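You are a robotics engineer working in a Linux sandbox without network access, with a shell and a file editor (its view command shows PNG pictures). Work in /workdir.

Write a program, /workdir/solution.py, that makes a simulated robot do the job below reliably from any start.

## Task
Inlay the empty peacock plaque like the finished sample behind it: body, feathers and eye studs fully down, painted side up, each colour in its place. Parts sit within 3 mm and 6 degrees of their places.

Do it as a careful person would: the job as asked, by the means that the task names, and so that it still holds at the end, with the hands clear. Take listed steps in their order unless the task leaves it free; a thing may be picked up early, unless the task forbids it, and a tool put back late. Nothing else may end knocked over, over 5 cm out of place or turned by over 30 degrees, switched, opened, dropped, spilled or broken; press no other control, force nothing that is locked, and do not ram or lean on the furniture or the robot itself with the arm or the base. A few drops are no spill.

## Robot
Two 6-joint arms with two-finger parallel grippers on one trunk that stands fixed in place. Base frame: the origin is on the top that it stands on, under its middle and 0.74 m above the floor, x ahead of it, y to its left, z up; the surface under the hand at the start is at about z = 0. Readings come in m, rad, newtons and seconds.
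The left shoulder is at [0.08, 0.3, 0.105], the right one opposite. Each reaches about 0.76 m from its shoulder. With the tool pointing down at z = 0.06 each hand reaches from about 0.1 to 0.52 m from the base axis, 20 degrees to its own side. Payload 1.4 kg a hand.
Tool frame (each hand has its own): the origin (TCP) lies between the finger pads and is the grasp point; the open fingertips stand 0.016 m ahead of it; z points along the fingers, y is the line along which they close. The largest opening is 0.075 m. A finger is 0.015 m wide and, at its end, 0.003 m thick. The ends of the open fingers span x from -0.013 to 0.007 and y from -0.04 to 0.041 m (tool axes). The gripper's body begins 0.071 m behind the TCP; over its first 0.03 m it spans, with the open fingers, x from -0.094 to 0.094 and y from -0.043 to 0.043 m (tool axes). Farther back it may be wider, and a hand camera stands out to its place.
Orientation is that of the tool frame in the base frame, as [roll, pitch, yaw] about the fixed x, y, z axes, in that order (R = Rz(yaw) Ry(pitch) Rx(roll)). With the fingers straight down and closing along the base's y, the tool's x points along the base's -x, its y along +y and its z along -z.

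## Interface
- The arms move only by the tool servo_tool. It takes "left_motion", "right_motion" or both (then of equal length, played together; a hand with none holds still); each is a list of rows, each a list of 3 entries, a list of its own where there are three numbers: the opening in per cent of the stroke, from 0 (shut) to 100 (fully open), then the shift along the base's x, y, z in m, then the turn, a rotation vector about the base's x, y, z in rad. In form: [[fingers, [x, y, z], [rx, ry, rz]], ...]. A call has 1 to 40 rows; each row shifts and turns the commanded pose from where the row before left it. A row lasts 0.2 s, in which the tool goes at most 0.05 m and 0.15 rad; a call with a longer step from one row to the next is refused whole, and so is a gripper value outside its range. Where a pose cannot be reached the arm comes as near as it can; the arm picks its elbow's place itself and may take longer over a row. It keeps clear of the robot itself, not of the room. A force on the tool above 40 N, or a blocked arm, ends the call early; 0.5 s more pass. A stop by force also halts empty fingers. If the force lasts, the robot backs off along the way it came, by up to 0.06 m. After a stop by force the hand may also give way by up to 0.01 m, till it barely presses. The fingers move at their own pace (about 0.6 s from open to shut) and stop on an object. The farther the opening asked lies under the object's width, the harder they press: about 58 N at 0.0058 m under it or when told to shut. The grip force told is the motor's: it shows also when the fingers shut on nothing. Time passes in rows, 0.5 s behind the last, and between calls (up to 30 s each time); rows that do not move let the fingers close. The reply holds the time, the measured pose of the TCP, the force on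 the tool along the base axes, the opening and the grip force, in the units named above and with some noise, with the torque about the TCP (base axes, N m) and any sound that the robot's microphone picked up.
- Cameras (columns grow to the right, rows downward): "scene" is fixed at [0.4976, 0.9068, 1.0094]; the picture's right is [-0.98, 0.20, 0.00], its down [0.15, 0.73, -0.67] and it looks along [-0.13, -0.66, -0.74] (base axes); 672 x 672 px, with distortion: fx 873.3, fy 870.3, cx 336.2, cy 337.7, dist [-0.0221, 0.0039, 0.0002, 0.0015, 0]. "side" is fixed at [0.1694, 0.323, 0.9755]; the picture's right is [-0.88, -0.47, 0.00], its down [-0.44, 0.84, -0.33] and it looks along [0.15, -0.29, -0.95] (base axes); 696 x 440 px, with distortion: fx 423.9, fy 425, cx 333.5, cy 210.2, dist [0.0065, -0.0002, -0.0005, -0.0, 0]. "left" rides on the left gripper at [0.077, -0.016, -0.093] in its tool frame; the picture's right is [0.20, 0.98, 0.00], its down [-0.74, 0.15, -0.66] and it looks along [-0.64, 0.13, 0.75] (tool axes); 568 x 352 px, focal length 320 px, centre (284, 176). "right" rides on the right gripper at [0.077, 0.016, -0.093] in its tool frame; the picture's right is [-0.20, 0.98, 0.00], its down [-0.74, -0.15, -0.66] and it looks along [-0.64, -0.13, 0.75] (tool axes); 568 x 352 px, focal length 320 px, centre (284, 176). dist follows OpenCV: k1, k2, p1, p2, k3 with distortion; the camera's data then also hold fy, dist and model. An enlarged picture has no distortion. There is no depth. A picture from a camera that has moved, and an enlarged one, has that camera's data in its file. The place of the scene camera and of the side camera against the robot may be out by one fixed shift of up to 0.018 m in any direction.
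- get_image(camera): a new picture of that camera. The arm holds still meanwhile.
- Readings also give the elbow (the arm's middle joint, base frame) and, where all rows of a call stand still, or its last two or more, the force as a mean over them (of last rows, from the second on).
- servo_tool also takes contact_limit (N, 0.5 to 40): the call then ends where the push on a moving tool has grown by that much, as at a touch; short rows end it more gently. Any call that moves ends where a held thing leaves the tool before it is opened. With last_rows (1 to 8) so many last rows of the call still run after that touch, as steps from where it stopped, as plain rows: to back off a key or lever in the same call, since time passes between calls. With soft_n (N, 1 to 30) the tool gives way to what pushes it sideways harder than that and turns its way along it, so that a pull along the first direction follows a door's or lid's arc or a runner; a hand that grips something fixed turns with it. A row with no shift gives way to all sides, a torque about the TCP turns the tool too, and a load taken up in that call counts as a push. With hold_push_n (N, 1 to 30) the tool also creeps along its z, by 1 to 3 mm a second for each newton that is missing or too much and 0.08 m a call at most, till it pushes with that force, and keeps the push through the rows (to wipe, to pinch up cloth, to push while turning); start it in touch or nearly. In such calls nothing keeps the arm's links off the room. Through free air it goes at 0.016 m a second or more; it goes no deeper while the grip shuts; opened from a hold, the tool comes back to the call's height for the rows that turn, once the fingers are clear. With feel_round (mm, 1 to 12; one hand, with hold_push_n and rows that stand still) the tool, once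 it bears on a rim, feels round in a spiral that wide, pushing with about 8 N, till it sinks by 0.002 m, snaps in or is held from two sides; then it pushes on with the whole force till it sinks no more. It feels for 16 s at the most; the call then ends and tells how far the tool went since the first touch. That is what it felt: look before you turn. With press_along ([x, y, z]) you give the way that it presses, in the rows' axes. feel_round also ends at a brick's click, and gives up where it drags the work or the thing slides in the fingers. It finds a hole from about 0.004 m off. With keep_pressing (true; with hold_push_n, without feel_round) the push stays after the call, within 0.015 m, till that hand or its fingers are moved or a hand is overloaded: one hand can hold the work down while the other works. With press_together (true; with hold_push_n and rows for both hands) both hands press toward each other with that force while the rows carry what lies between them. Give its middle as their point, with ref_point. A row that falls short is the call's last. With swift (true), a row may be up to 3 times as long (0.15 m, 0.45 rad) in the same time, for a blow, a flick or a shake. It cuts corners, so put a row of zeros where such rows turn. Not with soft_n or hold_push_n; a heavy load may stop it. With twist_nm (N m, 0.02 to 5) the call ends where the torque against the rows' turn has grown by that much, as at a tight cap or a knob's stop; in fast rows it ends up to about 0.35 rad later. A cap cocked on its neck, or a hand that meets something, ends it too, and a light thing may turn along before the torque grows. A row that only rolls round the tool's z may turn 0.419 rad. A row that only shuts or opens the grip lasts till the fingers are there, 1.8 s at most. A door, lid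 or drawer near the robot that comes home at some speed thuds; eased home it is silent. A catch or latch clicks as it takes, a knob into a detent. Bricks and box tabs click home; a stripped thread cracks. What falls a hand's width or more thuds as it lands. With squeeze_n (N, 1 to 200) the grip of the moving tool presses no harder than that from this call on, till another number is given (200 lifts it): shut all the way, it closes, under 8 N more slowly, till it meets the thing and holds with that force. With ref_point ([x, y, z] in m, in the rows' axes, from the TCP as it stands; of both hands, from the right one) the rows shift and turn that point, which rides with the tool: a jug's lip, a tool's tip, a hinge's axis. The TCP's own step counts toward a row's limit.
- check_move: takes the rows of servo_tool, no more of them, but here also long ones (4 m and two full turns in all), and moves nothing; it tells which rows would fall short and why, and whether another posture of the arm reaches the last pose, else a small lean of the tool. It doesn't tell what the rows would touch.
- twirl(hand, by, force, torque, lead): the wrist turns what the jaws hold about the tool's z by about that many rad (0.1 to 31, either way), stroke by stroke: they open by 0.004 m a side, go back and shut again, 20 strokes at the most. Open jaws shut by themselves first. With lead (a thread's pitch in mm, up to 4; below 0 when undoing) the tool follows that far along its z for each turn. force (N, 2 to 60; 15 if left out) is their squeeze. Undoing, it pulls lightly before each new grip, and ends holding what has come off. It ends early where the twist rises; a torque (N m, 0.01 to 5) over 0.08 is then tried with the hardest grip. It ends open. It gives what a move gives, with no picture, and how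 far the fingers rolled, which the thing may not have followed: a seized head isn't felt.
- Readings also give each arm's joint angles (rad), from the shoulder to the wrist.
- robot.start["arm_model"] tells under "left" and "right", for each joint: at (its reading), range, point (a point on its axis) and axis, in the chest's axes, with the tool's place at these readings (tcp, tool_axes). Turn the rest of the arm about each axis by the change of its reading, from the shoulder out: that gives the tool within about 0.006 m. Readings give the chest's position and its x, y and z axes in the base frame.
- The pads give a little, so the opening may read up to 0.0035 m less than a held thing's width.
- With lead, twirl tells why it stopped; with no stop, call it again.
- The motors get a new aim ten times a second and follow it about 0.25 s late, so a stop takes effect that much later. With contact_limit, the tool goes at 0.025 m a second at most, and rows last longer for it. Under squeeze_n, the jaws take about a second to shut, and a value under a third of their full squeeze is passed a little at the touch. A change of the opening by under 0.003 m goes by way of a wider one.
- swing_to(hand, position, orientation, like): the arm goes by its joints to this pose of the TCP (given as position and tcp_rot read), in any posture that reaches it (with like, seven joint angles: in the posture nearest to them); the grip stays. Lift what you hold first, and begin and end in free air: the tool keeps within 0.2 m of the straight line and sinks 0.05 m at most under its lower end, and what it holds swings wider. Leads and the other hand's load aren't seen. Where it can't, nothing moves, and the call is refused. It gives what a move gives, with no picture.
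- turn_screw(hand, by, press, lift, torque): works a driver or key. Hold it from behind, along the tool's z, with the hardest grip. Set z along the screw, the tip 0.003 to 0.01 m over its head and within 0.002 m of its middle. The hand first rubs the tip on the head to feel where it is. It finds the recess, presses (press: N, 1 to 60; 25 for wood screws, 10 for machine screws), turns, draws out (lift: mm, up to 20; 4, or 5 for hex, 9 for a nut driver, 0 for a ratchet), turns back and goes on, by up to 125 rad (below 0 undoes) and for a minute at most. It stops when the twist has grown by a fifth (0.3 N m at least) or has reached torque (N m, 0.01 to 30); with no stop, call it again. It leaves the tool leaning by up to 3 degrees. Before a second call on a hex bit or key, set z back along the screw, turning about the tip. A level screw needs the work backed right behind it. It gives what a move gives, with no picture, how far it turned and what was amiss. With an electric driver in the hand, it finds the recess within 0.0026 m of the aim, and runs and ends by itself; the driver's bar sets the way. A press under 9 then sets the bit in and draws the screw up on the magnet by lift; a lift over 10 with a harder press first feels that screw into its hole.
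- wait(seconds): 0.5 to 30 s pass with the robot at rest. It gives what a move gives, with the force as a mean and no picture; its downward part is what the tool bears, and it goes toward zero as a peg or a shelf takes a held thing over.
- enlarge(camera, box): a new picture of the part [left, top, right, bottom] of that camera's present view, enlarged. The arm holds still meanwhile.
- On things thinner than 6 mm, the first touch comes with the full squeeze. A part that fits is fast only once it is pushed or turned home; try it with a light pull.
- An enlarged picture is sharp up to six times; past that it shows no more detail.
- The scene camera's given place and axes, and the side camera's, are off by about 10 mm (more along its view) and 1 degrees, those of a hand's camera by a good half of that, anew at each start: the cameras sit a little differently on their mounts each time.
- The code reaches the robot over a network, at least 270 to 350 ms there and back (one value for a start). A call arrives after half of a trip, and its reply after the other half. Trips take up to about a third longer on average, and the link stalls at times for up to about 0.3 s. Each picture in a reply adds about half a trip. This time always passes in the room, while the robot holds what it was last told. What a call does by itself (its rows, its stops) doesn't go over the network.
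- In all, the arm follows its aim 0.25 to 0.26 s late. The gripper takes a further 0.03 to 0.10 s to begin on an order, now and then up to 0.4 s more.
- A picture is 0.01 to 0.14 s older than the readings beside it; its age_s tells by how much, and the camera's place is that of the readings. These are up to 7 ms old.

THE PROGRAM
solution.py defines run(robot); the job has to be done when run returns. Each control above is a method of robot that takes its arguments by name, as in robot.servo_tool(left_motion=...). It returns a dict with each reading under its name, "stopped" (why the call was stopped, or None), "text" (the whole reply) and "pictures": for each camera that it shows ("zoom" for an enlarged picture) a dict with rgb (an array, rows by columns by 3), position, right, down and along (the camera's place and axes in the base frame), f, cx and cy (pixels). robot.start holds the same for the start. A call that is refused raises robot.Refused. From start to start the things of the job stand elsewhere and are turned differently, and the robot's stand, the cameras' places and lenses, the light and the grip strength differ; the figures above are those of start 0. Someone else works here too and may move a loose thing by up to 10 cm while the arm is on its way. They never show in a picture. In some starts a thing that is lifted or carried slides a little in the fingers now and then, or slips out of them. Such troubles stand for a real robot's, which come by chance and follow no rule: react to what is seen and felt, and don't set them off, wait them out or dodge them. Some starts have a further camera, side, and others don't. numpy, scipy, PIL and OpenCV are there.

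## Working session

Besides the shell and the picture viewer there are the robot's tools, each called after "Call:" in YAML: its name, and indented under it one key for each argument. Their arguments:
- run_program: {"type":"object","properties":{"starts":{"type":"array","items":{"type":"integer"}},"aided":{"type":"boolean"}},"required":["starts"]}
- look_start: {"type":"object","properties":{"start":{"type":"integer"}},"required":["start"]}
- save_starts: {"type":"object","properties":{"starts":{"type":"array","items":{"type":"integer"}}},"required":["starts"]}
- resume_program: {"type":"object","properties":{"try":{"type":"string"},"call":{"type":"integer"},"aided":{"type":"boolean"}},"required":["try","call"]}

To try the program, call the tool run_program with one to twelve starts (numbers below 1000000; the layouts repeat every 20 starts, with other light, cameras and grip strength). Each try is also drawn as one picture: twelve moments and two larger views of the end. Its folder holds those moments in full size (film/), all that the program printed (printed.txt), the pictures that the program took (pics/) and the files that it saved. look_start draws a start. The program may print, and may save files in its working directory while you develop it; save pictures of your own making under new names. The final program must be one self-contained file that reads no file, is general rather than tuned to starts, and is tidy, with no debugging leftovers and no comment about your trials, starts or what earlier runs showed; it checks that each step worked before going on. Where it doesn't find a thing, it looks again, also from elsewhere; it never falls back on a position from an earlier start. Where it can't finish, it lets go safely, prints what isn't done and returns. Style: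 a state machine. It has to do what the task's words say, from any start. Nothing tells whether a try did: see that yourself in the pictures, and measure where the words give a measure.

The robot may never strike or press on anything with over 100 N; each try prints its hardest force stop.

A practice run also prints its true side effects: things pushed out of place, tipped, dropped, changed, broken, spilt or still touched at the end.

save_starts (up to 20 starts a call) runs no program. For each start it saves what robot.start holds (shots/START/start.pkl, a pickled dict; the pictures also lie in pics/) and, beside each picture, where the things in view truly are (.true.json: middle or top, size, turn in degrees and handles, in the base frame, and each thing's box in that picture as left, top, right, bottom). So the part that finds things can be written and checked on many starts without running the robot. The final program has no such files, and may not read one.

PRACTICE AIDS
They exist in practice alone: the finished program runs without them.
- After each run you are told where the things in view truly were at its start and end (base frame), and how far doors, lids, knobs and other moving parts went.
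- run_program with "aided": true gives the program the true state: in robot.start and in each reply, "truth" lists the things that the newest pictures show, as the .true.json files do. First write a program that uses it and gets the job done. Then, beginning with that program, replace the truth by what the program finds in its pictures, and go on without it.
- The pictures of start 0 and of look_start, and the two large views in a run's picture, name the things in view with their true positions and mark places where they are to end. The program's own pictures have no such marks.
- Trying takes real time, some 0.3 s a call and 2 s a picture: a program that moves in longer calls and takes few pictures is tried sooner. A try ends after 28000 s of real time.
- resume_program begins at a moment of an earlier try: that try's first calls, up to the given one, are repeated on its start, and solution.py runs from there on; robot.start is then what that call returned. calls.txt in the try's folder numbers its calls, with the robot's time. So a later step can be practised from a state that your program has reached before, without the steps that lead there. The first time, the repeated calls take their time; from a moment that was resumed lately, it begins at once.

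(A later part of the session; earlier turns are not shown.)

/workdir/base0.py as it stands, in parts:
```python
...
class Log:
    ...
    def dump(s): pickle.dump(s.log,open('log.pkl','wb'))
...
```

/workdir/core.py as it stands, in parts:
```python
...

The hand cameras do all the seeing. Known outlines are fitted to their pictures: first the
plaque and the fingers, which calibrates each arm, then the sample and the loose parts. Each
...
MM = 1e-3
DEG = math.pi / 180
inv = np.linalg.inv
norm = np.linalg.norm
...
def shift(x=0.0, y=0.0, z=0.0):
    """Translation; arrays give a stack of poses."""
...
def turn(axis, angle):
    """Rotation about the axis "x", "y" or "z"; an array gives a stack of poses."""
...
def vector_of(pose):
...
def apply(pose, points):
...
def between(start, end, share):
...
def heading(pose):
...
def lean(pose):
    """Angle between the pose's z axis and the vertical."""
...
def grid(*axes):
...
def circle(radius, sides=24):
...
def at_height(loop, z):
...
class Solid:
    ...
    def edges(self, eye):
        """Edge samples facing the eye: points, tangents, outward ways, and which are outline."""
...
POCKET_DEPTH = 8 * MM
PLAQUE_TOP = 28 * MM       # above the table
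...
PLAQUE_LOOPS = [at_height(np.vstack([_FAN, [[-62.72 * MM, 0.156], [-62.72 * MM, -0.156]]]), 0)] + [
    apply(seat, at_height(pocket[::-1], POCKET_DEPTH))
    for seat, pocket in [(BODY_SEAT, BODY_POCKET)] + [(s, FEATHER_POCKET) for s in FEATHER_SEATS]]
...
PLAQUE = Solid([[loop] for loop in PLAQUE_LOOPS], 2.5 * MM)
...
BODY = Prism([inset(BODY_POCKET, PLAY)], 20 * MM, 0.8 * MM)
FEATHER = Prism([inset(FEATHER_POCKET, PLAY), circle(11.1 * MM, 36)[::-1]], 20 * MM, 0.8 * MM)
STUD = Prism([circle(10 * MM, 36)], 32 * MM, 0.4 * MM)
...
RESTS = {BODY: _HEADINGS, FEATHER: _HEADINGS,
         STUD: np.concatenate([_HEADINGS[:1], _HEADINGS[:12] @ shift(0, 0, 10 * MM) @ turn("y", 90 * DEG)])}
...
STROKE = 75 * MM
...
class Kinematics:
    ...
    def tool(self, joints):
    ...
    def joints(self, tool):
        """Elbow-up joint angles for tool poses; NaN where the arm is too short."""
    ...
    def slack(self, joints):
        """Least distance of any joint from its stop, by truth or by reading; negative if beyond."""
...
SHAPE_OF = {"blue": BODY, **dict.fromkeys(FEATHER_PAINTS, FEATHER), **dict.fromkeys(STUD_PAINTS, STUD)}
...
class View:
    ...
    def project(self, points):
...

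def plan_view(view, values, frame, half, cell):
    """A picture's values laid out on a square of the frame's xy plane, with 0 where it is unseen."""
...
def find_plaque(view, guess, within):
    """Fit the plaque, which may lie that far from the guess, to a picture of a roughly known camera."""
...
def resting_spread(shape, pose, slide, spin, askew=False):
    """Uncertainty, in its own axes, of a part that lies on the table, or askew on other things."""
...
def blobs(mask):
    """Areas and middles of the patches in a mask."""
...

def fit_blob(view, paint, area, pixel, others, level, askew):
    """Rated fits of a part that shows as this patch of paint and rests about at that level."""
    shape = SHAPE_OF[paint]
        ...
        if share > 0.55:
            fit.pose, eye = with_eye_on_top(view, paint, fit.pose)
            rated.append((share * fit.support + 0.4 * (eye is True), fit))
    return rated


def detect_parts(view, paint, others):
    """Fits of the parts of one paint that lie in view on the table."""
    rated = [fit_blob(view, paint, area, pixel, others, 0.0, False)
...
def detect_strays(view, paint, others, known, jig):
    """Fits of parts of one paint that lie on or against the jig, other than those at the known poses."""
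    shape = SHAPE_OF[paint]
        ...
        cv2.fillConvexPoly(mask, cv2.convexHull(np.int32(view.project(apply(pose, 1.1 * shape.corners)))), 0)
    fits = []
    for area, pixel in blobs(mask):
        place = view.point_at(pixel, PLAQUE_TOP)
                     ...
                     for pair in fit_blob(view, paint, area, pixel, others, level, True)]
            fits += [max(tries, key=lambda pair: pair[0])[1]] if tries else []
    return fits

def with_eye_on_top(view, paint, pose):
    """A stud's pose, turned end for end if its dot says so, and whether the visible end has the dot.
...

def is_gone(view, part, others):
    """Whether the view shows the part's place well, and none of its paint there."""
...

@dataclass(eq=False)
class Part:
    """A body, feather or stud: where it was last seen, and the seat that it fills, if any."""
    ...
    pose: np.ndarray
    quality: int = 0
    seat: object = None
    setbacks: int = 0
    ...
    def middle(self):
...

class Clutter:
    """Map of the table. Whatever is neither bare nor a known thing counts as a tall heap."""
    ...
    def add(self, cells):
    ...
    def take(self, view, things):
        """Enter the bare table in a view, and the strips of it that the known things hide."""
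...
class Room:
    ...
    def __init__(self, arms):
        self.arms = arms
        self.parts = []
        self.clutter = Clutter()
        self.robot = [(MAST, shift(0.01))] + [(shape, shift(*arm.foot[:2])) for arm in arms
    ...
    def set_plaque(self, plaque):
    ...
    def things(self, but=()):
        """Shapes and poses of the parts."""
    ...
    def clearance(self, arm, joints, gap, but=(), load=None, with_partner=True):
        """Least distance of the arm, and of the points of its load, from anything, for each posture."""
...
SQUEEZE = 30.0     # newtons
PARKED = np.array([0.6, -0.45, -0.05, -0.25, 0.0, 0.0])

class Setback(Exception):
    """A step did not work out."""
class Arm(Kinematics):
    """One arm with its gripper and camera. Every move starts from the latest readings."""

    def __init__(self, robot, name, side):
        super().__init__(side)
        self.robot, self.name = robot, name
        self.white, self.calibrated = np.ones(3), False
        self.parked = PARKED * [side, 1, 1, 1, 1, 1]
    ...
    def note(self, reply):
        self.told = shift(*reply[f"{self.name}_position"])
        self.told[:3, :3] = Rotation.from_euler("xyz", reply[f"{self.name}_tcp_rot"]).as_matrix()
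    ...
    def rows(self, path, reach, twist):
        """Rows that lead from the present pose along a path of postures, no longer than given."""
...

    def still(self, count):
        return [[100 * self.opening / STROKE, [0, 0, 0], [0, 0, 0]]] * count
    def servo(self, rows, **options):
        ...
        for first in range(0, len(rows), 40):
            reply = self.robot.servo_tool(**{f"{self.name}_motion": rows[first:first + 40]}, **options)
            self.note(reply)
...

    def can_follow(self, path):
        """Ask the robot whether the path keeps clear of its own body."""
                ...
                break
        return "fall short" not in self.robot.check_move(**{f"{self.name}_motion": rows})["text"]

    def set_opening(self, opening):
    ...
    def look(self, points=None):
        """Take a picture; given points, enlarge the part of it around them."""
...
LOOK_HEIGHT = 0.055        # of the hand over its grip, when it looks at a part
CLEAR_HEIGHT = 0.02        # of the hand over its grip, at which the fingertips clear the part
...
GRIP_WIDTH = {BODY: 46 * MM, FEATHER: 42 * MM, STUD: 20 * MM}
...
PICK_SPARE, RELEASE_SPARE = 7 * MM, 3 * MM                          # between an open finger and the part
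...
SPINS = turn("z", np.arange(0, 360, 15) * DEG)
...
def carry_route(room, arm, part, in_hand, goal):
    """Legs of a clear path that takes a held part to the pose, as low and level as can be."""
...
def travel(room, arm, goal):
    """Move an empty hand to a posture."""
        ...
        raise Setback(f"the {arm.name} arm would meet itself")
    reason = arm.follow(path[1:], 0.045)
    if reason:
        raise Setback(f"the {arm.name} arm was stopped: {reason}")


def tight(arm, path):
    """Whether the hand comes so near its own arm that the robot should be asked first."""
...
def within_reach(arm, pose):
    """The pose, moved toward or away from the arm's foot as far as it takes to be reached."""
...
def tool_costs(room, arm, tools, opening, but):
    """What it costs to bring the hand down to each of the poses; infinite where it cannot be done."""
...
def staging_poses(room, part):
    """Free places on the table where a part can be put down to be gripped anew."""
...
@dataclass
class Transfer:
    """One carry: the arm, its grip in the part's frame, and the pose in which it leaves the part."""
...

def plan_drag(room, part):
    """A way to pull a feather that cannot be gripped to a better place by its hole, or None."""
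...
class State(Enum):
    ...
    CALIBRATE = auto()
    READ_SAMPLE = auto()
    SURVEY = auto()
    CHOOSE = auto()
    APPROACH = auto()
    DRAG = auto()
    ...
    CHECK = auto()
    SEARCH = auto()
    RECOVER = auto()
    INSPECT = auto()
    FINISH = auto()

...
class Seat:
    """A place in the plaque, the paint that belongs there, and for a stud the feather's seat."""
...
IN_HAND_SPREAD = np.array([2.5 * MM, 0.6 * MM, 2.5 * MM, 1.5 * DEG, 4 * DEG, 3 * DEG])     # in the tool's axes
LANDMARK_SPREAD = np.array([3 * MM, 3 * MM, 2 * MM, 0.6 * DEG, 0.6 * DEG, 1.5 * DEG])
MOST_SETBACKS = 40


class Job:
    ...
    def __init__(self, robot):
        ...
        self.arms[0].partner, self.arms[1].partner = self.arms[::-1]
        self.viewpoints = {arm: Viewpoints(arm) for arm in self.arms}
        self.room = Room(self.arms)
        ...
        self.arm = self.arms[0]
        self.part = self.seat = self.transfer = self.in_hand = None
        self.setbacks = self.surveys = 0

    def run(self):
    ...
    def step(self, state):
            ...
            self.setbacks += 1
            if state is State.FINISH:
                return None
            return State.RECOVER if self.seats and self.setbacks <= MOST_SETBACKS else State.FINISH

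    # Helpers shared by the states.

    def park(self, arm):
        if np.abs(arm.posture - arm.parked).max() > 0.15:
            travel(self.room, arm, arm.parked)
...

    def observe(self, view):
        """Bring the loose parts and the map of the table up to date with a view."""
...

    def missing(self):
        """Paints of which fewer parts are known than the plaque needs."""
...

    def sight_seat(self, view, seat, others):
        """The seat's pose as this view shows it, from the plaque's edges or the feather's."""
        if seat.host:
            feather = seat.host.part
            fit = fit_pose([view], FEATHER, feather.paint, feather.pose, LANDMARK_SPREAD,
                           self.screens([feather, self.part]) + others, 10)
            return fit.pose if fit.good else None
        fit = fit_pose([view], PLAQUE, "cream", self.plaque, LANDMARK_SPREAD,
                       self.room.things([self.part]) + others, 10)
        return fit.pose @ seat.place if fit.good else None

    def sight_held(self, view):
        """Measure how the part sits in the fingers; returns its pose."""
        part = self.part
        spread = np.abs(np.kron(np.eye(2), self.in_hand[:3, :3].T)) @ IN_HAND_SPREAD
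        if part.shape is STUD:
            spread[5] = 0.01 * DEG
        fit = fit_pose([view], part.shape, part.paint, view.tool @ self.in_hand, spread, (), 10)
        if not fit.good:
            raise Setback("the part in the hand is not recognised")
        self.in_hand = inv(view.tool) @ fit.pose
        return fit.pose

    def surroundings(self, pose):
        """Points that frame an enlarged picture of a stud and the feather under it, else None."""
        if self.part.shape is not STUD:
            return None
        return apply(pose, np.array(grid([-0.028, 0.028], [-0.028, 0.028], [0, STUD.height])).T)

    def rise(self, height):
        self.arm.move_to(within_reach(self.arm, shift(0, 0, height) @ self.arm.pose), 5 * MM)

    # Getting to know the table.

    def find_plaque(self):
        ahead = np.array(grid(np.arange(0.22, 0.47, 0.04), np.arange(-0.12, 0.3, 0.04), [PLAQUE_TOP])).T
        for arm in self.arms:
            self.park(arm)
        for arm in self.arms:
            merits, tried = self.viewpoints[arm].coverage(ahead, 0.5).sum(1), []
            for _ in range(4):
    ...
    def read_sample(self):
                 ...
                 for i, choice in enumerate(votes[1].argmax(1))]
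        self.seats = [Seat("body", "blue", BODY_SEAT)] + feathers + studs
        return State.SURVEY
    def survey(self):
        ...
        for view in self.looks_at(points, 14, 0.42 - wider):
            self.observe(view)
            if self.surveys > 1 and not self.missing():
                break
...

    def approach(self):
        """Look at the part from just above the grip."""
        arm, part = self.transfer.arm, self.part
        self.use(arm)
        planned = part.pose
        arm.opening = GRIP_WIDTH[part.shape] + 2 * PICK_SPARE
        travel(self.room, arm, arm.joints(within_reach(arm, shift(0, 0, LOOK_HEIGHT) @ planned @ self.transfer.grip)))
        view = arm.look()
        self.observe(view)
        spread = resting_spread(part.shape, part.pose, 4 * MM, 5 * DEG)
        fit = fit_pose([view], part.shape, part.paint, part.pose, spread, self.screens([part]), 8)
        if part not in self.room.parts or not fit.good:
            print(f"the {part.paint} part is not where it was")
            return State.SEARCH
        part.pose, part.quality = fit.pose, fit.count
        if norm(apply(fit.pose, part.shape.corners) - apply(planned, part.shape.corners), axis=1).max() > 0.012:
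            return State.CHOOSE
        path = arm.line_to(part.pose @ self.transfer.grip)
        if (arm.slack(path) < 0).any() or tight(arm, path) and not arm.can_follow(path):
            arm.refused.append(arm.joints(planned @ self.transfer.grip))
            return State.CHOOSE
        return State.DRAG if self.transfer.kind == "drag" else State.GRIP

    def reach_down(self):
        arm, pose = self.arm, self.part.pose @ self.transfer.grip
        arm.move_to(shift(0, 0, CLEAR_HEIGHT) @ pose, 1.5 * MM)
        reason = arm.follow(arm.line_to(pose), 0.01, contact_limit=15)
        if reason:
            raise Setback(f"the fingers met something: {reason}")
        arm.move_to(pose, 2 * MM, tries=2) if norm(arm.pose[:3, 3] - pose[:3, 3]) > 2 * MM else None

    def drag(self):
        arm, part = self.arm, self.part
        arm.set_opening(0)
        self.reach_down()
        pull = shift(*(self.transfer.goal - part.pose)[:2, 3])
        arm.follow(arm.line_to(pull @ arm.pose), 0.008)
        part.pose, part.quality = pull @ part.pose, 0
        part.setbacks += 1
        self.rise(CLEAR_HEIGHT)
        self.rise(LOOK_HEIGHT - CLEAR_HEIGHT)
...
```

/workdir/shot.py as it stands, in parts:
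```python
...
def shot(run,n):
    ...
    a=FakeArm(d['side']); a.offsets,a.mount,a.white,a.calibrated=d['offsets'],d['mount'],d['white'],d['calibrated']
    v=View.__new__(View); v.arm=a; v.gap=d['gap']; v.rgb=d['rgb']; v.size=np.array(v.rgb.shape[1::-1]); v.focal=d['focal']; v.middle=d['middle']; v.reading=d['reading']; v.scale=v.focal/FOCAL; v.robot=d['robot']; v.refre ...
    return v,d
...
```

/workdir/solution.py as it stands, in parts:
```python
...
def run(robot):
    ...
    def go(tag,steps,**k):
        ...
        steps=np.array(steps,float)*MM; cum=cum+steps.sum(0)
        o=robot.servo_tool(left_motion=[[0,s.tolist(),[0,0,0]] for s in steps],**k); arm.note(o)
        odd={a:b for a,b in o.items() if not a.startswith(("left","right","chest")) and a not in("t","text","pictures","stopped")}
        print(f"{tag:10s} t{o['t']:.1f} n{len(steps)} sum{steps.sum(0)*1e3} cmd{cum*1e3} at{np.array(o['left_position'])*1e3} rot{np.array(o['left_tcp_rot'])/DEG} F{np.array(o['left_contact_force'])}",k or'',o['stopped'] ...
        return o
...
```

```bash
cd /workdir && python3 - <<'EOF'
def sub(f,a,b,cnt=1):
    s=open(f).read(); assert a in s,(f,a); open(f,'w').write(s.replace(a,b,cnt))
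def cut(f,a,b,new):
    s=open(f).read(); i=s.index(a); j=s.index(b,i) if b else len(s); open(f,'w').write(s[:i]+new+s[j:])
D='src/d_finding.py'
sub(D,'''            fit.pose, eye = with_eye_on_top(view, paint, fit.pose)
            rated.append((share * fit.support + 0.4 * (eye is True), fit))
''','''            pose, eye = with_eye_on_top(view, paint, fit.pose)
            rating = share * fit.support + 0.8 * (eye is True) + 0.2 * (lean(pose) < 0.1)
            rated.append((rating, Part(paint, pose, rating * fit.count, askew)))
''')
sub(D,'"""Rated fits of a part that','"""Rated candidates for a part that')
sub(D,'"""Fits of the parts of one paint that lie in view','"""The parts of one paint that lie in view')
sub(D,'"""Fits of parts of one paint that lie on','"""Parts of one paint that lie on')
sub(D,'''    fits = []
    for area, pixel in blobs(mask):''','''    parts = []
    for area, pixel in blobs(mask):''')
sub(D,'''            fits += [max(tries, key=lambda pair: pair[0])[1]] if tries else []
    return fits''','''            parts += [max(tries, key=lambda pair: pair[0])[1]] if tries else []
    return parts''')
s=open('src/e_room.py').read(); i=s.index('@dataclass(eq=False)\nclass Part'); j=s.index('class Clutter'); part=s[i:j]
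open('src/e_room.py','w').write(s[:i]+s[j:])
part=part.replace('    quality: int = 0\n','    quality: float = 0     # of the sighting\n    askew: bool = False    # it may not lie flat on the table\n')
sub(D,'def plan_view(',part+'def plan_view(')

A='src/f_arm.py'
sub(A,'''PARKED = np''','''SHAKE = np.outer([1, -0.8, 0.6, -0.4, 0.2, 0, 0], [3 * MM, 3 * MM, 4 * MM, 0.015, 0.015, 0.02])
PARKED = np''')
sub(A,'''    """One arm with its gripper and camera. Every move starts from the latest readings."""
''','''    """One arm with its gripper and camera. Every move starts from the latest readings.

    The joints are springs with friction. A dying shake at the end of a move frees them, so that
    the tool comes to rest close to its command; a command beyond an obstacle presses gently.
    """
''')
cut(A,'    def still(','    def can_follow','''    def detour(self, offsets):
        """Rows through the given shifts and turns from the commanded pose, in base axes."""
        steps = np.diff(offsets, axis=0, prepend=np.zeros((1, 6)))
        return [[100 * self.opening / STROKE, step[:3].tolist(), step[3:].tolist()] for step in steps]

    def still(self, count):
        return self.detour(np.zeros((count, 6)))

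    def lift(self, height, pace=3 * MM):
        """Rows that raise the command, or lower it."""
        return self.detour(np.linspace(0, [0, 0, height, 0, 0, 0], 1 + math.ceil(abs(height) / pace))[1:])

    def servo(self, rows, **options):
        for first in range(0, len(rows), 40):
            try:
                reply = self.robot.servo_tool(**{f"{self.name}_motion": rows[first:first + 40]}, **options)
            except self.robot.Refused as refusal:
                raise Setback(f"the {self.name} arm refused a move: {refusal}") from refusal
            self.note(reply)
            reason = reply["stopped"] or next((key for key in reply if "out of reach" in key), None)
            if reason:
                raise Setback(f"the {self.name} arm was stopped: {reason}")

    def follow(self, path, pace=0.04, then=None):
        """Follow a path of postures at the given length of row, and then play further rows."""
        if not np.isfinite(path).all():
            raise Setback("a pose is out of reach")
        self.servo(self.rows(path, pace, min(0.135, 4 * pace)) + (then or self.still(1)))

    def line_to(self, pose):
        return self.joints(between(self.pose, pose, np.linspace(0, 1, 9)[1:]))

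    def move_to(self, pose, tolerance=6 * MM, pace=0.02):
        """Go straight to a pose through free air, and make up for what the soft joints fall short."""
        for _ in range(3):
            self.follow(self.line_to(pose), pace, self.detour(SHAKE) if tolerance < 3 * MM else None)
            error = vector_of(inv(pose) @ self.pose)
            aside, over = np.split(self.pose[:3, 3] - pose[:3, 3], [2])
            if max(norm(aside), 0.6 * abs(over[0]), 0.06 * norm(error[3:])) < tolerance:
                break

''')
G='src/g_planning.py'
sub(G,'''    reason = arm.follow(path[1:], 0.045)
    if reason:
        raise Setback(f"the {arm.name} arm was stopped: {reason}")
''','''    arm.follow(path[1:], 0.045)
''')
sub(G,'''def plan_drag(''','''def plan_set_down(room, arm, part, in_hand):
    """A carry that leaves a held part on a free place of the table, or None."""
    spins = SPINS[::2] if part.shape is STUD else SPINS[:1]
    stages = (staging_poses(room, part)[:, None] @ spins).reshape(-1, 4, 4)
    if part.shape is STUD:
        stages = np.concatenate([stages, stages @ RESTS[STUD][1] @ spins[len(spins) // 2], stages @ RESTS[STUD][1]])
    costs = tool_costs(room, arm, stages @ inv(in_hand), GRIP_WIDTH[part.shape] + 2 * RELEASE_SPARE, [part])
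    costs += 3 * norm(stages[:, :2, 3] - arm.pose[:2, 3], axis=1) + 3 * lean(stages)
    if not np.isfinite(costs).any():
        return None
    return Transfer(arm, inv(in_hand), stages[costs.argmin()], "stage", costs.min())


def plan_drag(''')

J='src/h_job.py'
sub(J,'    SEARCH = auto()\n    RECOVER = auto()\n','    SEARCH = auto()\n    RECOVER = auto()\n    ABANDON = auto()\n')
sub(J,'MOST_SETBACKS = 40\n','''SEATED_SPREAD = np.array([1 * MM, 1 * MM, 5 * MM, 3 * DEG, 3 * DEG, 1 * DEG])
HOVER = 6 * MM             # of a part over its seat's rim, when it is lined up
OVERTRAVEL = 6 * MM        # of the command beyond the place where a part bears: a few newtons
MOST_SETBACKS = 40

# A widening and closing spiral with a slight twist, which lets a part slide off the rim of its seat.
_PHASE = np.arange(1, 39) * 0.7
WIGGLE = np.interp(np.arange(38), [0, 30, 37], [0.35, 1, 0])[:, None] * np.c_[
    6 * MM * np.cos(_PHASE), 6 * MM * np.sin(_PHASE), np.zeros((38, 3)), 2.5 * DEG * np.sin(1.6 * _PHASE)]
''')
sub(J,'''        self.part = self.seat = self.transfer = self.in_hand = None
        self.setbacks = self.surveys = 0
''','''        self.part = self.seat = self.transfer = None     # the step in hand
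        self.in_hand = None                              # the held part's pose in the tool frame
        self.target = None                               # the seat's pose in the latest picture
        self.setbacks = self.surveys = self.inspections = 0
        self.mishaps = 0                                 # setbacks since the part was gripped
        self.plaque_in_doubt = False
''')
sub(J,'''            if state is State.FINISH:
                return None
            return State.RECOVER if self.seats and self.setbacks <= MOST_SETBACKS else State.FINISH
''','''            if state is State.FINISH:
                return None
            if self.seats and self.setbacks <= MOST_SETBACKS:
                return State.RECOVER
            if not self.seats and self.setbacks < 3:
                return State.FIND_PLAQUE
            return State.FINISH if self.in_hand is None else State.ABANDON
''')
cut(J,'    def observe(','    def missing(','''    def observe(self, view, strays=()):
        """Bring the loose parts and the table's map up to date; look on the jig too for the stray paints."""
        room = self.room
        for part in [part for part in room.parts if part.seat is None]:
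            if is_gone(view, part, self.screens([part])):
                room.parts.remove(part)
        for paint in SHAPE_OF:
            for found in detect_parts(view, paint, self.screens()):
                self.enter(found)
        for paint in strays:
            known = [part.pose for part in room.parts if part.paint == paint]
            for found in detect_strays(view, paint, self.screens(), known, room.jig[0][1]):
                self.enter(found)
        room.clutter.take(view, self.screens())

    def enter(self, found):
        """Add a sighted part to those known, or improve what is known of it."""
        twin = next((part for part in self.room.parts if norm(part.middle - found.middle) < 0.02
                     and (part.seat is None or part.shape is found.shape)), None)
        if twin is None:
            self.room.parts.append(found)
        elif twin.seat is None and not twin.askew and found.quality > 0.7 * twin.quality:
            twin.paint, twin.pose, twin.quality = found.paint, found.pose, found.quality

''')
cut(J,'    def sight_seat(','    # Getting to know','''    def sight_seat(self, view, seat, others):
        """The seat's pose as this view shows it, from the plaque's edges or the feather's."""
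        if seat.host:
            feather = seat.host.part
            shape, paint, pose, place = FEATHER, feather.paint, feather.pose, shift()
            others = self.screens([feather, self.part]) + others
        else:
            shape, paint, pose, place = PLAQUE, "cream", self.plaque, seat.place
            others = self.room.things([self.part]) + others
        for reach in (10, 24):
            fit = fit_pose([view], shape, paint, pose, LANDMARK_SPREAD * reach / 10, others, reach)
            if fit.good:
                return fit.pose @ place
        self.plaque_in_doubt = True
        raise Setback(f"the seat of {seat.name} is not recognised")

    def sight_held(self, view):
        """Measure how the part sits in the fingers, where it may have slid; returns its pose."""
        part = self.part
        spread = np.abs(np.kron(np.eye(2), self.in_hand[:3, :3].T)) @ IN_HAND_SPREAD
        if part.shape is STUD:
            spread[5] = 0.01 * DEG
        fit = fit_pose([view], part.shape, part.paint, view.tool @ self.in_hand, spread, (), 10)
        if not fit.good or fit.support < 0.7:
            slides = [shift(0, 0, z) @ turn("y", pitch) for z, pitch in zip(*grid([0, 6 * MM], np.arange(-2, 3) * 0.25))]
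            fits = [fit_pose([view], part.shape, part.paint, view.tool @ slide @ self.in_hand, 2 * spread, (), 20)
                    for slide in slides]
            fit = max([fit] + fits, key=lambda fit: fit.good * fit.support * fit.count)
        if not fit.good:
            raise Setback("the part in the hand is not recognised")
        pose, eye = with_eye_on_top(view, part.paint, fit.pose)
        self.in_hand = inv(view.tool) @ pose
        if eye is False:
            raise Setback("the stud is held upside down")
        return pose

    def closeup(self, pose):
        """A picture; for a stud at the pose, one enlarged on it and on the feather around it."""
        corners = np.array(grid([-0.028, 0.028], [-0.028, 0.028], [-8 * MM, STUD.height])).T
        return self.arm.look(apply(pose, corners) if self.part.shape is STUD else None)

    def rise(self, height):
        """Lift the hand straight up by that much, as far as the arm allows."""
        arm = self.arm
        line = arm.joints(shift(0, 0, np.linspace(0, height, 12)) @ arm.pose)
        straight = np.logical_and.accumulate(arm.slack(line) > min(0.02, arm.slack(line[0]) - 0.005))
        goal = within_reach(arm, arm.tool(line[0]) if np.isnan(line[0]).any() else shift(0, 0, height) @ arm.pose)
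        if straight.sum() > 1:
            arm.move_to(arm.tool(line[straight][-1]), pace=0.012)
        if not straight.all():
            arm.move_to(goal)

    def holding(self):
        return self.in_hand is not None and self.arm.gap > GRIP_WIDTH[self.part.shape] / 3

''')
sub(J,'''        goal = within_reach(arm, arm.tool(line[0]) if np.isnan(line[0]).any() else shift(0, 0, height) @ arm.pose)
''','''        goal = within_reach(arm, shift(0, 0, height) @ arm.pose)
''')
sub(J,'''            self.observe(view)
            if self.surveys > 1''','''            self.observe(view, self.missing() if self.surveys > 2 else ())
            if self.surveys > 1''')
cut(J,'    def approach(',None,'''    def approach(self):
        """Look at the part from just above the grip."""
        arm, part = self.transfer.arm, self.part
        self.use(arm)
        planned = part.pose
        arm.opening = GRIP_WIDTH[part.shape] + 2 * PICK_SPARE
        travel(self.room, arm, arm.joints(within_reach(arm, shift(0, 0, LOOK_HEIGHT) @ planned @ self.transfer.grip)))
        view = arm.look()
        self.observe(view)
        spread = resting_spread(part.shape, part.pose, 4 * MM, 5 * DEG, part.askew)
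        fit = fit_pose([view], part.shape, part.paint, part.pose, spread, self.screens([part]), 10)
        if part not in self.room.parts or not fit.good:
            print(f"the {part.paint} part is not where it was")
            return State.SEARCH
        part.pose = with_eye_on_top(view, part.paint, fit.pose)[0]
        if part.shape is STUD:
            part.pose = part.pose @ turn("z", heading(inv(part.pose) @ planned))
        if norm(apply(part.pose, part.shape.corners) - apply(planned, part.shape.corners), axis=1).max() > 0.012:
            part.setbacks += 0.25
            return State.CHOOSE
        path = arm.line_to(part.pose @ self.transfer.grip)
        if (arm.slack(path) < 0).any() or tight(arm, path) and not arm.can_follow(path):
            arm.refused.append(arm.joints(planned @ self.transfer.grip))
            return State.CHOOSE
        return State.DRAG if self.transfer.kind == "drag" else State.GRIP

    def reach_down(self):
        arm, pose = self.arm, self.part.pose @ self.transfer.grip
        arm.move_to(shift(0, 0, CLEAR_HEIGHT) @ pose, 1.5 * MM)
        arm.follow(arm.line_to(pose), 6 * MM)
        if arm.pose[2, 3] - pose[2, 3] > 7 * MM:
            raise Setback("the fingers met something")
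        if norm(arm.pose[:3, 3] - pose[:3, 3]) > 2 * MM:
            arm.follow(arm.line_to(pose), 6 * MM, arm.detour(0.7 * SHAKE))

    def drag(self):
        arm, part = self.arm, self.part
        arm.set_opening(0)
        self.reach_down()
        pull = shift(*(self.transfer.goal - part.pose)[:2, 3])
        arm.follow(arm.line_to(pull @ arm.pose), 8 * MM)
        part.pose, part.quality = pull @ part.pose, 0
        part.setbacks += 1
        self.rise(LOOK_HEIGHT)
        return State.SEARCH

    def grip(self):
        arm, part = self.arm, self.part
        self.reach_down()
        arm.set_opening(0)
        if abs(arm.gap - GRIP_WIDTH[part.shape] + 2 * MM) > 6 * MM:
            raise Setback("the fingers did not close on the part")
        self.in_hand, self.mishaps = inv(arm.pose) @ part.pose, 0
        self.in_hand[1, 3] = inv(self.transfer.grip)[1, 3]
        arm.move_to(shift(0, 0, CLEAR_HEIGHT) @ arm.pose, pace=0.008)
        return State.CARRY

    def carry(self):
        arm, transfer = self.arm, self.transfer
        hover = shift(0, 0, HOVER + 3 * MM + (self.seat.depth if transfer.kind == "seat" else 0)) @ transfer.goal
        path = carry_route(self.room, arm, self.part, self.in_hand, hover)
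        arm.move_to(arm.tool(path[0]))
        arm.follow(path[1:], 0.025)
        arm.move_to(hover @ inv(self.in_hand), 2.5 * MM, 0.01)
        return State.ALIGN if transfer.kind == "seat" else State.SET_DOWN

    def set_down(self):
        arm, part = self.arm, self.part
        if not self.mishaps:
            self.sight_held(self.closeup(arm.pose @ self.in_hand))
        down = self.transfer.goal @ inv(self.in_hand)
        arm.move_to(shift(0, 0, HOVER) @ down, 2 * MM, 0.01)
        arm.follow(arm.line_to(down), 3 * MM, arm.lift(-OVERTRAVEL) + arm.still(1))
        self.let_go()
        part.pose, part.askew = self.transfer.goal, False
        return State.INSPECT if self.plaque_in_doubt else State.CHOOSE

    def let_go(self):
        """Ease the pressure, open the fingers a little and lift them clear."""
        arm, part = self.arm, self.part
        part.pose, part.quality = arm.pose @ self.in_hand, 0
        arm.servo(arm.lift(OVERTRAVEL - 2 * MM))
        arm.set_opening(arm.gap + 2 * (RELEASE_SPARE + 1 * MM))
        self.in_hand = None
        self.rise(LOOK_HEIGHT)

    def align(self):
        """Steer the part over its seat by what one picture shows of both."""
        arm, part, seat = self.arm, self.part, self.seat
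        for _ in range(3):
            view = self.closeup(arm.pose @ self.in_hand)
            held = self.sight_held(view)
            self.target = self.sight_seat(view, seat, [(part.shape, held)])
            if part.shape is STUD:
                self.target = self.target @ turn("z", heading(inv(self.target) @ held))
            misses = apply(inv(self.target) @ held, part.shape.corners) - part.shape.corners
            if norm(misses[:, :2], axis=1).max() < 0.7 * MM and 1 * MM < misses[:, 2].min() - seat.depth < 2 * HOVER:
                break
            hover = shift(0, 0, seat.depth + HOVER) @ self.target @ inv(self.in_hand)
            if self.room.clearance(arm, arm.joints(hover)[None], arm.gap, [part])[0] < 1 * MM:
                raise Setback("the part has slid too far in the fingers")
            arm.move_to(hover, 0.7 * MM, 5 * MM)
        return State.INSERT

    def insert(self):
        """Lower the part into its seat, wiggle it off the rim if need be, and press it home."""
        arm, depth = self.arm, self.seat.depth
        rim = shift(0, 0, depth) @ self.target @ inv(self.in_hand)
        entered = lambda: rim[2, 3] - arm.pose[2, 3] > 2.5 * MM
        arm.follow(arm.line_to(shift(0, 0, 2 * MM) @ rim), 2 * MM, arm.lift(-2 * MM - POCKET_DEPTH, 2 * MM) + arm.still(1))
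        if not entered():
            arm.servo(arm.lift(1.5 * MM) + arm.detour(WIGGLE) + arm.lift(-1.5 * MM))
        if not entered():
            arm.move_to(shift(0, 0, HOVER) @ rim, 2 * MM, 5 * MM)
            self.part.setbacks += 0.5
            self.mishaps += 0.25
            if self.mishaps >= 1:
                raise Setback(f"the part does not go into the seat of {self.seat.name}")
            return State.ALIGN
        arm.servo(arm.lift(POCKET_DEPTH - depth - OVERTRAVEL) + arm.still(1))
        return State.RELEASE

    def release(self):
        self.let_go()
        return State.CHECK

    def check(self):
        """Make sure that the part lies fully down in its seat; else it counts as loose again."""
        part, seat = self.part, self.seat
        view = self.closeup(self.seat_pose(seat))
        target = self.sight_seat(view, seat, [(part.shape, part.pose)])
        if part.shape is STUD:
            target = target @ turn("z", heading(inv(target) @ part.pose))
        fits = [fit_pose([view], part.shape, part.paint, pose, SEATED_SPREAD * reach / 6, self.screens([part]), reach)
                for pose, reach in [(target, 6), (part.pose, 12), (shift(0, 0, seat.depth) @ target, 18)]]
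        fit = max(fits, key=lambda fit: fit.good * fit.support * (1.1 if fit is fits[0] else 1))
        if not fit.good:
            print(f"the {part.paint} part is not seen in the seat of {seat.name}")
            return State.SEARCH
        error = inv(target) @ fit.pose
        if is_seated(part.shape, error) and with_eye_on_top(view, part.paint, fit.pose)[1] is not False:
            part.pose = self.seat_pose(seat) @ shift(*error[:2, 3]) @ turn("z", heading(error))
            part.seat, seat.part = seat, part
        else:
            print(f"the {part.paint} part is not down in the seat of {seat.name}")
            part.pose, part.askew = fit.pose, True
            part.setbacks += 1
        return State.CHOOSE

    # When something goes wrong.

    def search(self):
        """Look around the place where the part was last known to be."""
        part = self.part
        if part in self.room.parts:
            self.room.parts.remove(part)
        points = at_height(np.vstack([circle(radius, 12) for radius in (0.02, 0.06, 0.1, 0.13)]), 0.01)
        for view in self.looks_at(points + [*part.middle[:2], 0], 5, 0.38):
            self.observe(view, [part.paint])
            if part.paint not in self.missing():
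                for found in self.room.parts:
                    if found.paint == part.paint and norm(found.middle - part.middle) < 0.02:
                        found.setbacks = part.setbacks + 0.5
                return State.CHOOSE
        return State.SURVEY

    def recover(self):
        """After a setback: put a held part on the table, or free the hand and look for the part."""
        arm, part = self.arm, self.part
        if part is not None:
            part.setbacks += 1
        if self.holding():
            self.mishaps += 1
            if self.mishaps > 3:
                return State.ABANDON
            self.transfer = plan_set_down(self.room, arm, part, self.in_hand)
            self.rise(CLEAR_HEIGHT)
            return State.CARRY if self.transfer else State.ABANDON
        if self.in_hand is not None:
            part.pose, self.in_hand = arm.pose @ self.in_hand, None
        if arm.pose[2, 3] < 0.1:
            arm.set_opening(arm.gap + 8 * MM)
            self.rise(LOOK_HEIGHT)
        if self.plaque_in_doubt:
            return State.INSPECT
        return State.CHOOSE if part is None or part.seat else State.SEARCH

    def abandon(self):
        """Lower a part that cannot be taken anywhere until it bears on something, and let it go."""
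        arm = self.arm
        try:
            for _ in range(25):
                height = arm.pose[2, 3]
                arm.servo(arm.lift(-OVERTRAVEL))
                if height - arm.pose[2, 3] < 1 * MM:
                    break
        except Setback as setback:
            print(setback)
        self.part.pose, self.in_hand = arm.pose @ self.in_hand, None
        arm.set_opening(arm.gap + 8 * MM)
        self.rise(LOOK_HEIGHT)
        return State.SEARCH if self.setbacks <= MOST_SETBACKS else State.FINISH

    # The end.

    def inspect(self):
        """Look the whole plaque over; go on if it has moved or a part has left its seat."""
        self.inspections += 1
        self.part = None
        filled = [seat for seat in self.seats if seat.part]
        doubted, self.plaque_in_doubt = self.plaque_in_doubt, False
        confirmed = set()
        for _ in range(3):
            points = [self.plaque @ seat.place for seat in self.seats if seat not in confirmed]
            points = np.vstack([apply(pose, at_height(circle(0.04, 6), 0.02)) for pose in points])
            for view in self.looks_at(points, 2, 0.3):
                if self.resight_plaque(view):
                    confirmed |= {seat for seat in filled if self.shows_seated(view, seat)}
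            if confirmed.issuperset(filled):
                break
        faulty = [seat for seat in filled if seat not in confirmed]
        for seat in faulty:
            print(f"the {seat.paint} part is no longer seen in the seat of {seat.name}")
            seat.part.askew, seat.part.seat, seat.part = True, None, None
        return State.CHOOSE if (doubted or faulty) and self.inspections < 5 else State.FINISH

    def resight_plaque(self, view):
        """Find the plaque in a view, and follow it with its inlay if it has moved; returns whether it is seen."""
        inlay = [part for part in self.room.parts if part.seat]
        fit = fit_pose([view], PLAQUE, "cream", self.plaque, LANDMARK_SPREAD, self.room.things(), 14)
        if not fit.good:
            pose = find_plaque(view, self.plaque, 0.12).pose
            moved = [(part.shape, pose @ inv(self.plaque) @ part.pose) for part in inlay]
            fit = fit_pose([view], PLAQUE, "cream", pose, LANDMARK_SPREAD, moved, 10)
        if not fit.good or fit.count < 100:
            return False
        if norm(apply(fit.pose, PLAQUE_LOOPS[0]) - apply(self.plaque, PLAQUE_LOOPS[0]), axis=1).max() > 8 * MM:
            move = shift(*fit.pose[:2, 3], PLAQUE_TOP) @ turn("z", heading(fit.pose)) @ inv(self.plaque)
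            for part in inlay:
                part.pose = move @ part.pose
            self.plaque = move @ self.plaque
            self.room.set_plaque(self.plaque)
        view.place(self.plaque @ inv(fit.pose) @ view.pose)
        return True

    def shows_seated(self, view, seat):
        part = seat.part
        fit = fit_pose([view], part.shape, part.paint, part.pose, SEATED_SPREAD / 2, self.screens([part]), 5)
        return fit.good and is_seated(part.shape, inv(part.pose) @ fit.pose)

    def finish(self):
        for seat in self.seats:
            if seat.part is None:
                print(f"not done: the {seat.paint} part for {seat.name}")
        if not self.seats:
            print("not done: nothing is inlaid")
        for arm in self.arms:
            self.park(arm)
        return None


def run(robot):
    Job(robot).run()
''')
sub(D,'def is_gone(','''def is_seated(shape, error):
    """Whether a part whose pose differs so much from its seat's lies fully down in it."""
    base = at_height(shape.loops[0], 0)
    misses = apply(error, base) - base
    return norm(misses[:, :2], axis=1).max() < 3 * MM and misses[:, 2].max() < 2.8 * MM


def is_gone(''')
sub(J,'Seat("body", "blue"','Seat("the body", "blue"')
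EOF
cat > dev.py <<'EOF'


# ======================= development wrapper (not part of the final program) =======================
import os as _os, io as _io, time as _time, pickle as _pickle, traceback as _tb, builtins as _bi, base64 as _b64, zlib as _zl
np.set_printoptions(precision=1, suppress=True, linewidth=200)
_RESUME = None
_LOG = open("dev.txt", "w"); _T0 = _time.time(); _S = dict(n=0, t=0.0, view=None, items=[], k=0, job=None, state="")
_os.makedirs("ov", exist_ok=True); _os.makedirs("st", exist_ok=True)
def _log(*a): _bi.print(f"[{_S['n']:4d} {_S['t']:6.1f} {_time.time()-_T0:4.0f}]", *a, file=_LOG, flush=True)
def print(*a): _log("PRINT", *a); _bi.print(_S["n"], str(a[0])[:110])
def _v6(T): v = vector_of(T); return np.r_[v[:3] * 1e3, v[3:] / DEG]
_NAMES = {id(BODY): "body", id(FEATHER): "feather", id(STUD): "stud", id(PLAQUE): "plaque"}
class _Robot:
    def __init__(s, r): s._r = r; s.start = r.start; s.Refused = r.Refused
    def __getattr__(s, name):
        def call(**k):
            try: o = getattr(s._r, name)(**k)
            finally: _S["n"] += 1
            _S["t"] = o.get("t", _S["t"])
            if name == "servo_tool":
                h = "left" if "left_motion" in k else "right"; rows = k[h + "_motion"]
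                extra = {a: b for a, b in k.items() if "motion" not in a}
                odd = {a: b for a, b in o.items() if not a.startswith(("left_", "right_", "chest", "stopped")) and "joints allow" not in a and a not in ("t", "text", "pictures", "truth")}
                j = _S["job"]; rel = ""
                if _S["state"] in ("INSERT", "ALIGN") and j.target is not None and j.in_hand is not None:
                    j.arm.note(o); rel = f"rel {_v6(inv(j.target) @ j.arm.pose @ j.in_hand)}"
                _log("  servo", h[0], len(rows), f"g{rows[0][0]:.0f}", np.sum([r[1] for r in rows], 0) * 1e3, np.sum([r[2] for r in rows], 0) / DEG, "->", np.array(o[h + "_position"]) * 1e3,
                     "F", np.array(o[h + "_contact_force"]), f"gap {o[h + '_finger_gap']*1e3:.1f}", rel, extra or "", o["stopped"] or "", odd or "")
            elif name == "check_move": _log("  check", o["text"][:160])
            if "truth" in o and o["truth"]: _S["truth"] = o["truth"]
            return o
        return call
def _flush():
    v = _S["view"]
    if v is None: return
    im = np.clip(v.rgb * min(2.2, 190 / max(60, np.percentile(v.rgb, 95))), 0, 255).astype("u1"); im = cv2.resize(im, None, fx=1.5, fy=1.5, interpolation=cv2.INTER_CUBIC)
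    for shape, pose, good in _S["items"]:
        for u in (v.project(apply(pose, shape.edges(apply(inv(pose), v.eye))[0])) + .5) * 1.5 - .5:
            if 0 <= u[0] < im.shape[1] - 1 and 0 <= u[1] < im.shape[0] - 1: im[int(round(u[1])), int(round(u[0]))] = (255, 255, 255) if good else (255, 0, 0)
    cv2.putText(im, _S["tag"], (4, 16), 0, .55, (255, 255, 0), 1); cv2.imwrite(f"ov/{_S['vn']:04d}.jpg", im[..., ::-1], [1, 90]); _S["view"] = None
_look = Arm.look
def _look2(self, points=None):
    _flush(); v = _look(self, points); _S.update(view=v, items=[], vn=_S["n"], tag=f"{_S['n']} {_S['state']} {self.name}")
    _log("  look", self.name[0], f"x{v.scale:.1f}", "q", np.round(v.reading / DEG))
    j = _S["job"]
    _pickle.dump(dict(png=cv2.imencode(".png", v.rgb)[1], focal=v.focal, middle=v.middle, reading=v.reading, gap=v.gap, side=self.side, offsets=self.offsets, mount=self.mount, white=self.white, robot=v.robot,
                      calibrated=self.calibrated, plaque=j.plaque, in_hand=j.in_hand, paint=j.part and j.part.paint, truth=_S.get("truth"),
                      parts=[(p.paint, p.pose, p.seat and p.seat.name, p is j.part) for p in j.room.parts]), open(f"ov/{_S['n']:04d}.pkl", "wb"))
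    return v
Arm.look = _look2
_fit = fit_pose
def fit_pose(views, shape, paint, pose, *a, **k):
    f = _fit(views, shape, paint, pose, *a, **k); who = _tb.extract_stack(limit=2)[0].name
    if who != "fit_blob":
        if id(shape) in _NAMES: _S["items"].append((shape, f.pose, f.good))
        _log("    fit", who, paint, _v6(f.pose), "moved", _v6(inv(pose) @ f.pose), f"s{f.support:.2f} n{f.count}")
    return f
_enter = Job.enter
def _enter2(self, f):
    _S["items"].append((f.shape, f.pose, True)); _log("    det", f.paint, _v6(f.pose), f"q{f.quality:.0f}", "askew" * f.askew); _enter(self, f)
Job.enter = _enter2
_is_seated = is_seated
def is_seated(shape, error):
    r = _is_seated(shape, error); _log("    seated", _NAMES[id(shape)], _v6(error), r); return r
_SHARED = {k: v for k, v in list(globals().items()) if isinstance(v, Solid)}
def _dump(job, state):
    ids = {id(v): k for k, v in _SHARED.items()}; ids.update({id(a): a.name for a in job.arms})
    class P(_pickle.Pickler):
        def persistent_id(s, o):
            if isinstance(o, type) and o.__name__ in ("Part", "Seat", "Transfer"): return o.__name__
            return ids.get(id(o))
    b = _io.BytesIO(); r = job.room
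    P(b).dump(dict(state=state.name, n=_S["n"], job={k: v for k, v in vars(job).items() if k not in ("arms", "viewpoints", "room")}, parts=r.parts, jig=r.jig, sample=r.sample if len(r.sample) > 1 else None, known=np.packbits(r.clutter.known),
                   arms=[{k: v for k, v in vars(a).items() if k not in ("robot", "partner")} for a in job.arms]))
    open(f"st/{_S['n']:04d}_{state.name}.bin", "wb").write(_zl.compress(b.getvalue()))
def _restore(job, data):
    class U(_pickle.Unpickler):
        def persistent_load(s, k): return {"left": job.arms[0], "right": job.arms[1], **globals()}[k]
    d = U(_io.BytesIO(_zl.decompress(data))).load(); r = job.room
    vars(job).update(d["job"]); r.parts, r.jig, r.sample = d["parts"], d["jig"], d["sample"] or r.sample; _S["n"] = d["n"]
    r.clutter.add(np.unpackbits(d["known"])[:r.clutter.known.size].reshape(r.clutter.known.shape) > 0)
    for a, v in zip(job.arms, d["arms"]): vars(a).update(v)
    return State[d["state"]]
_step = Job.step
def _step2(self, state):
    _S["job"] = self; _S["state"] = state.name; extra = ""
    if state.name == "APPROACH":
        t = self.transfer; extra = f"{self.seat.name} {self.part.paint} at {_v6(self.part.pose)} {t.kind} {t.arm.name} tilt {180-lean(t.grip)/DEG:.0f} cost {t.cost:.1f} goal {_v6(t.goal)}"
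    if state.name == "READ_SAMPLE": extra = f"plaque {_v6(self.plaque)} " + " ".join(f"{a.offsets/DEG} {_v6(inv(a.told_mount)@a.mount)}" for a in self.arms)
    if state.name == "SURVEY": extra = " ".join(s.paint for s in self.seats)
    if state.name == "CHOOSE":
        extra = f"missing {dict(self.missing())} known {len(self.room.parts)}"
        m = np.uint8(self.room.clutter.known) * 100 + np.uint8(self.room.clutter.field > 0) * 100; m = cv2.cvtColor(cv2.resize(m, None, fx=3, fy=3, interpolation=0), cv2.COLOR_GRAY2BGR)
        for sh, po in self.screens() + self.room.robot: cv2.polylines(m, [np.int32((apply(po, at_height(sh.loops[0], 0))[:, :2] - Clutter.CORNER) / Clutter.CELL * 3)], True, (0, 0, 255))
        cv2.imwrite("ov/map.png", m)
    _log("STATE", state.name, extra)
    try: _dump(self, state)
    except Exception as e: _log("dump failed", e)
    return _step(self, state)
Job.step = _step2
def _hook(job, state): return state
def run(robot):
    try:
        job = Job(_Robot(robot))
        if _RESUME is None: job.run()
        else:
            state = _hook(job, _restore(job, _b64.b64decode(_RESUME)))
            while state: state = job.step(state)
    except Exception: _log(_tb.format_exc()); _bi.print(_tb.format_exc()[-900:])
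    _flush(); _log("END"); _bi.print("calls", _S["n"], "sim", _S["t"], "real", round(_time.time() - _T0))
EOF
cat > build.py <<'EOF'
"""build.py [final | dev.py [runs/X/st/NNNN_STATE.bin [hook.py]]]"""
import glob,sys,base64
parts=sorted(glob.glob('/workdir/src/[a-y]_*.py'))
text=''.join(open(p).read() for p in parts)
open('/workdir/core.py','w').write(text)
if len(sys.argv)>1:
    text+='' if sys.argv[1]=='final' else open(sys.argv[1]).read()
    if len(sys.argv)>2 and sys.argv[2]!='-': text=text.replace('_RESUME = None','_RESUME = %r'%base64.b64encode(open(sys.argv[2],'rb').read()))
    if len(sys.argv)>3: text+=open(sys.argv[3]).read()
    open('/workdir/solution.py','w').write(text)
EOF
sed -i "s/v.rgb=d\['rgb'\]/v.rgb=d['rgb'] if 'rgb' in d else cv2.imdecode(d['png'],1)/" shot.py
python3 build.py dev.py && mkdir -p /tmp/w && cd /tmp/w && python3 -c "
import sys; sys.path[:0]=['/workdir']
import solution as S, pickle
class R: start=pickle.load(open('/workdir/shots/0/start.pkl','rb')); Refused=Exception
j=S.Job(R()); j.room.parts.append(S.Part('blue',S.shift())); j.seats=[S.Seat('a','blue',S.shift())]; j.room.set_plaque(j.plaque); S._dump(j,S.State.CHOOSE); k=S.Job(R()); print(S._restore(k,open('st/0000_CHOOSE.bin','rb').read()),k.room.parts[0].shape is S.BODY,k.arm is k.arms[0]); print(len(j.arm.lift(-.01,.002)), S.WIGGLE[-1], len(j.arm.detour(S.WIGGLE)))
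"; ls -la st; df -h /workdir | tail -1; python3 -m pyflakes /workdir/core.py 2>&1 | head
```

```text
State.CHOOSE True True
5 [ 0.  0.  0.  0.  0. -0.] 38
total 12
drwxr-xr-x 2 agent agent 4096 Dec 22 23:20 .
drwxr-xr-x 4 agent agent 4096 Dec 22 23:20 ..
-rw-r--r-- 1 agent agent 1368 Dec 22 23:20 0000_CHOOSE.bin
/dev/vda        252G  1.9G   80G   3% /
python3.13: No module named pyflakes
```

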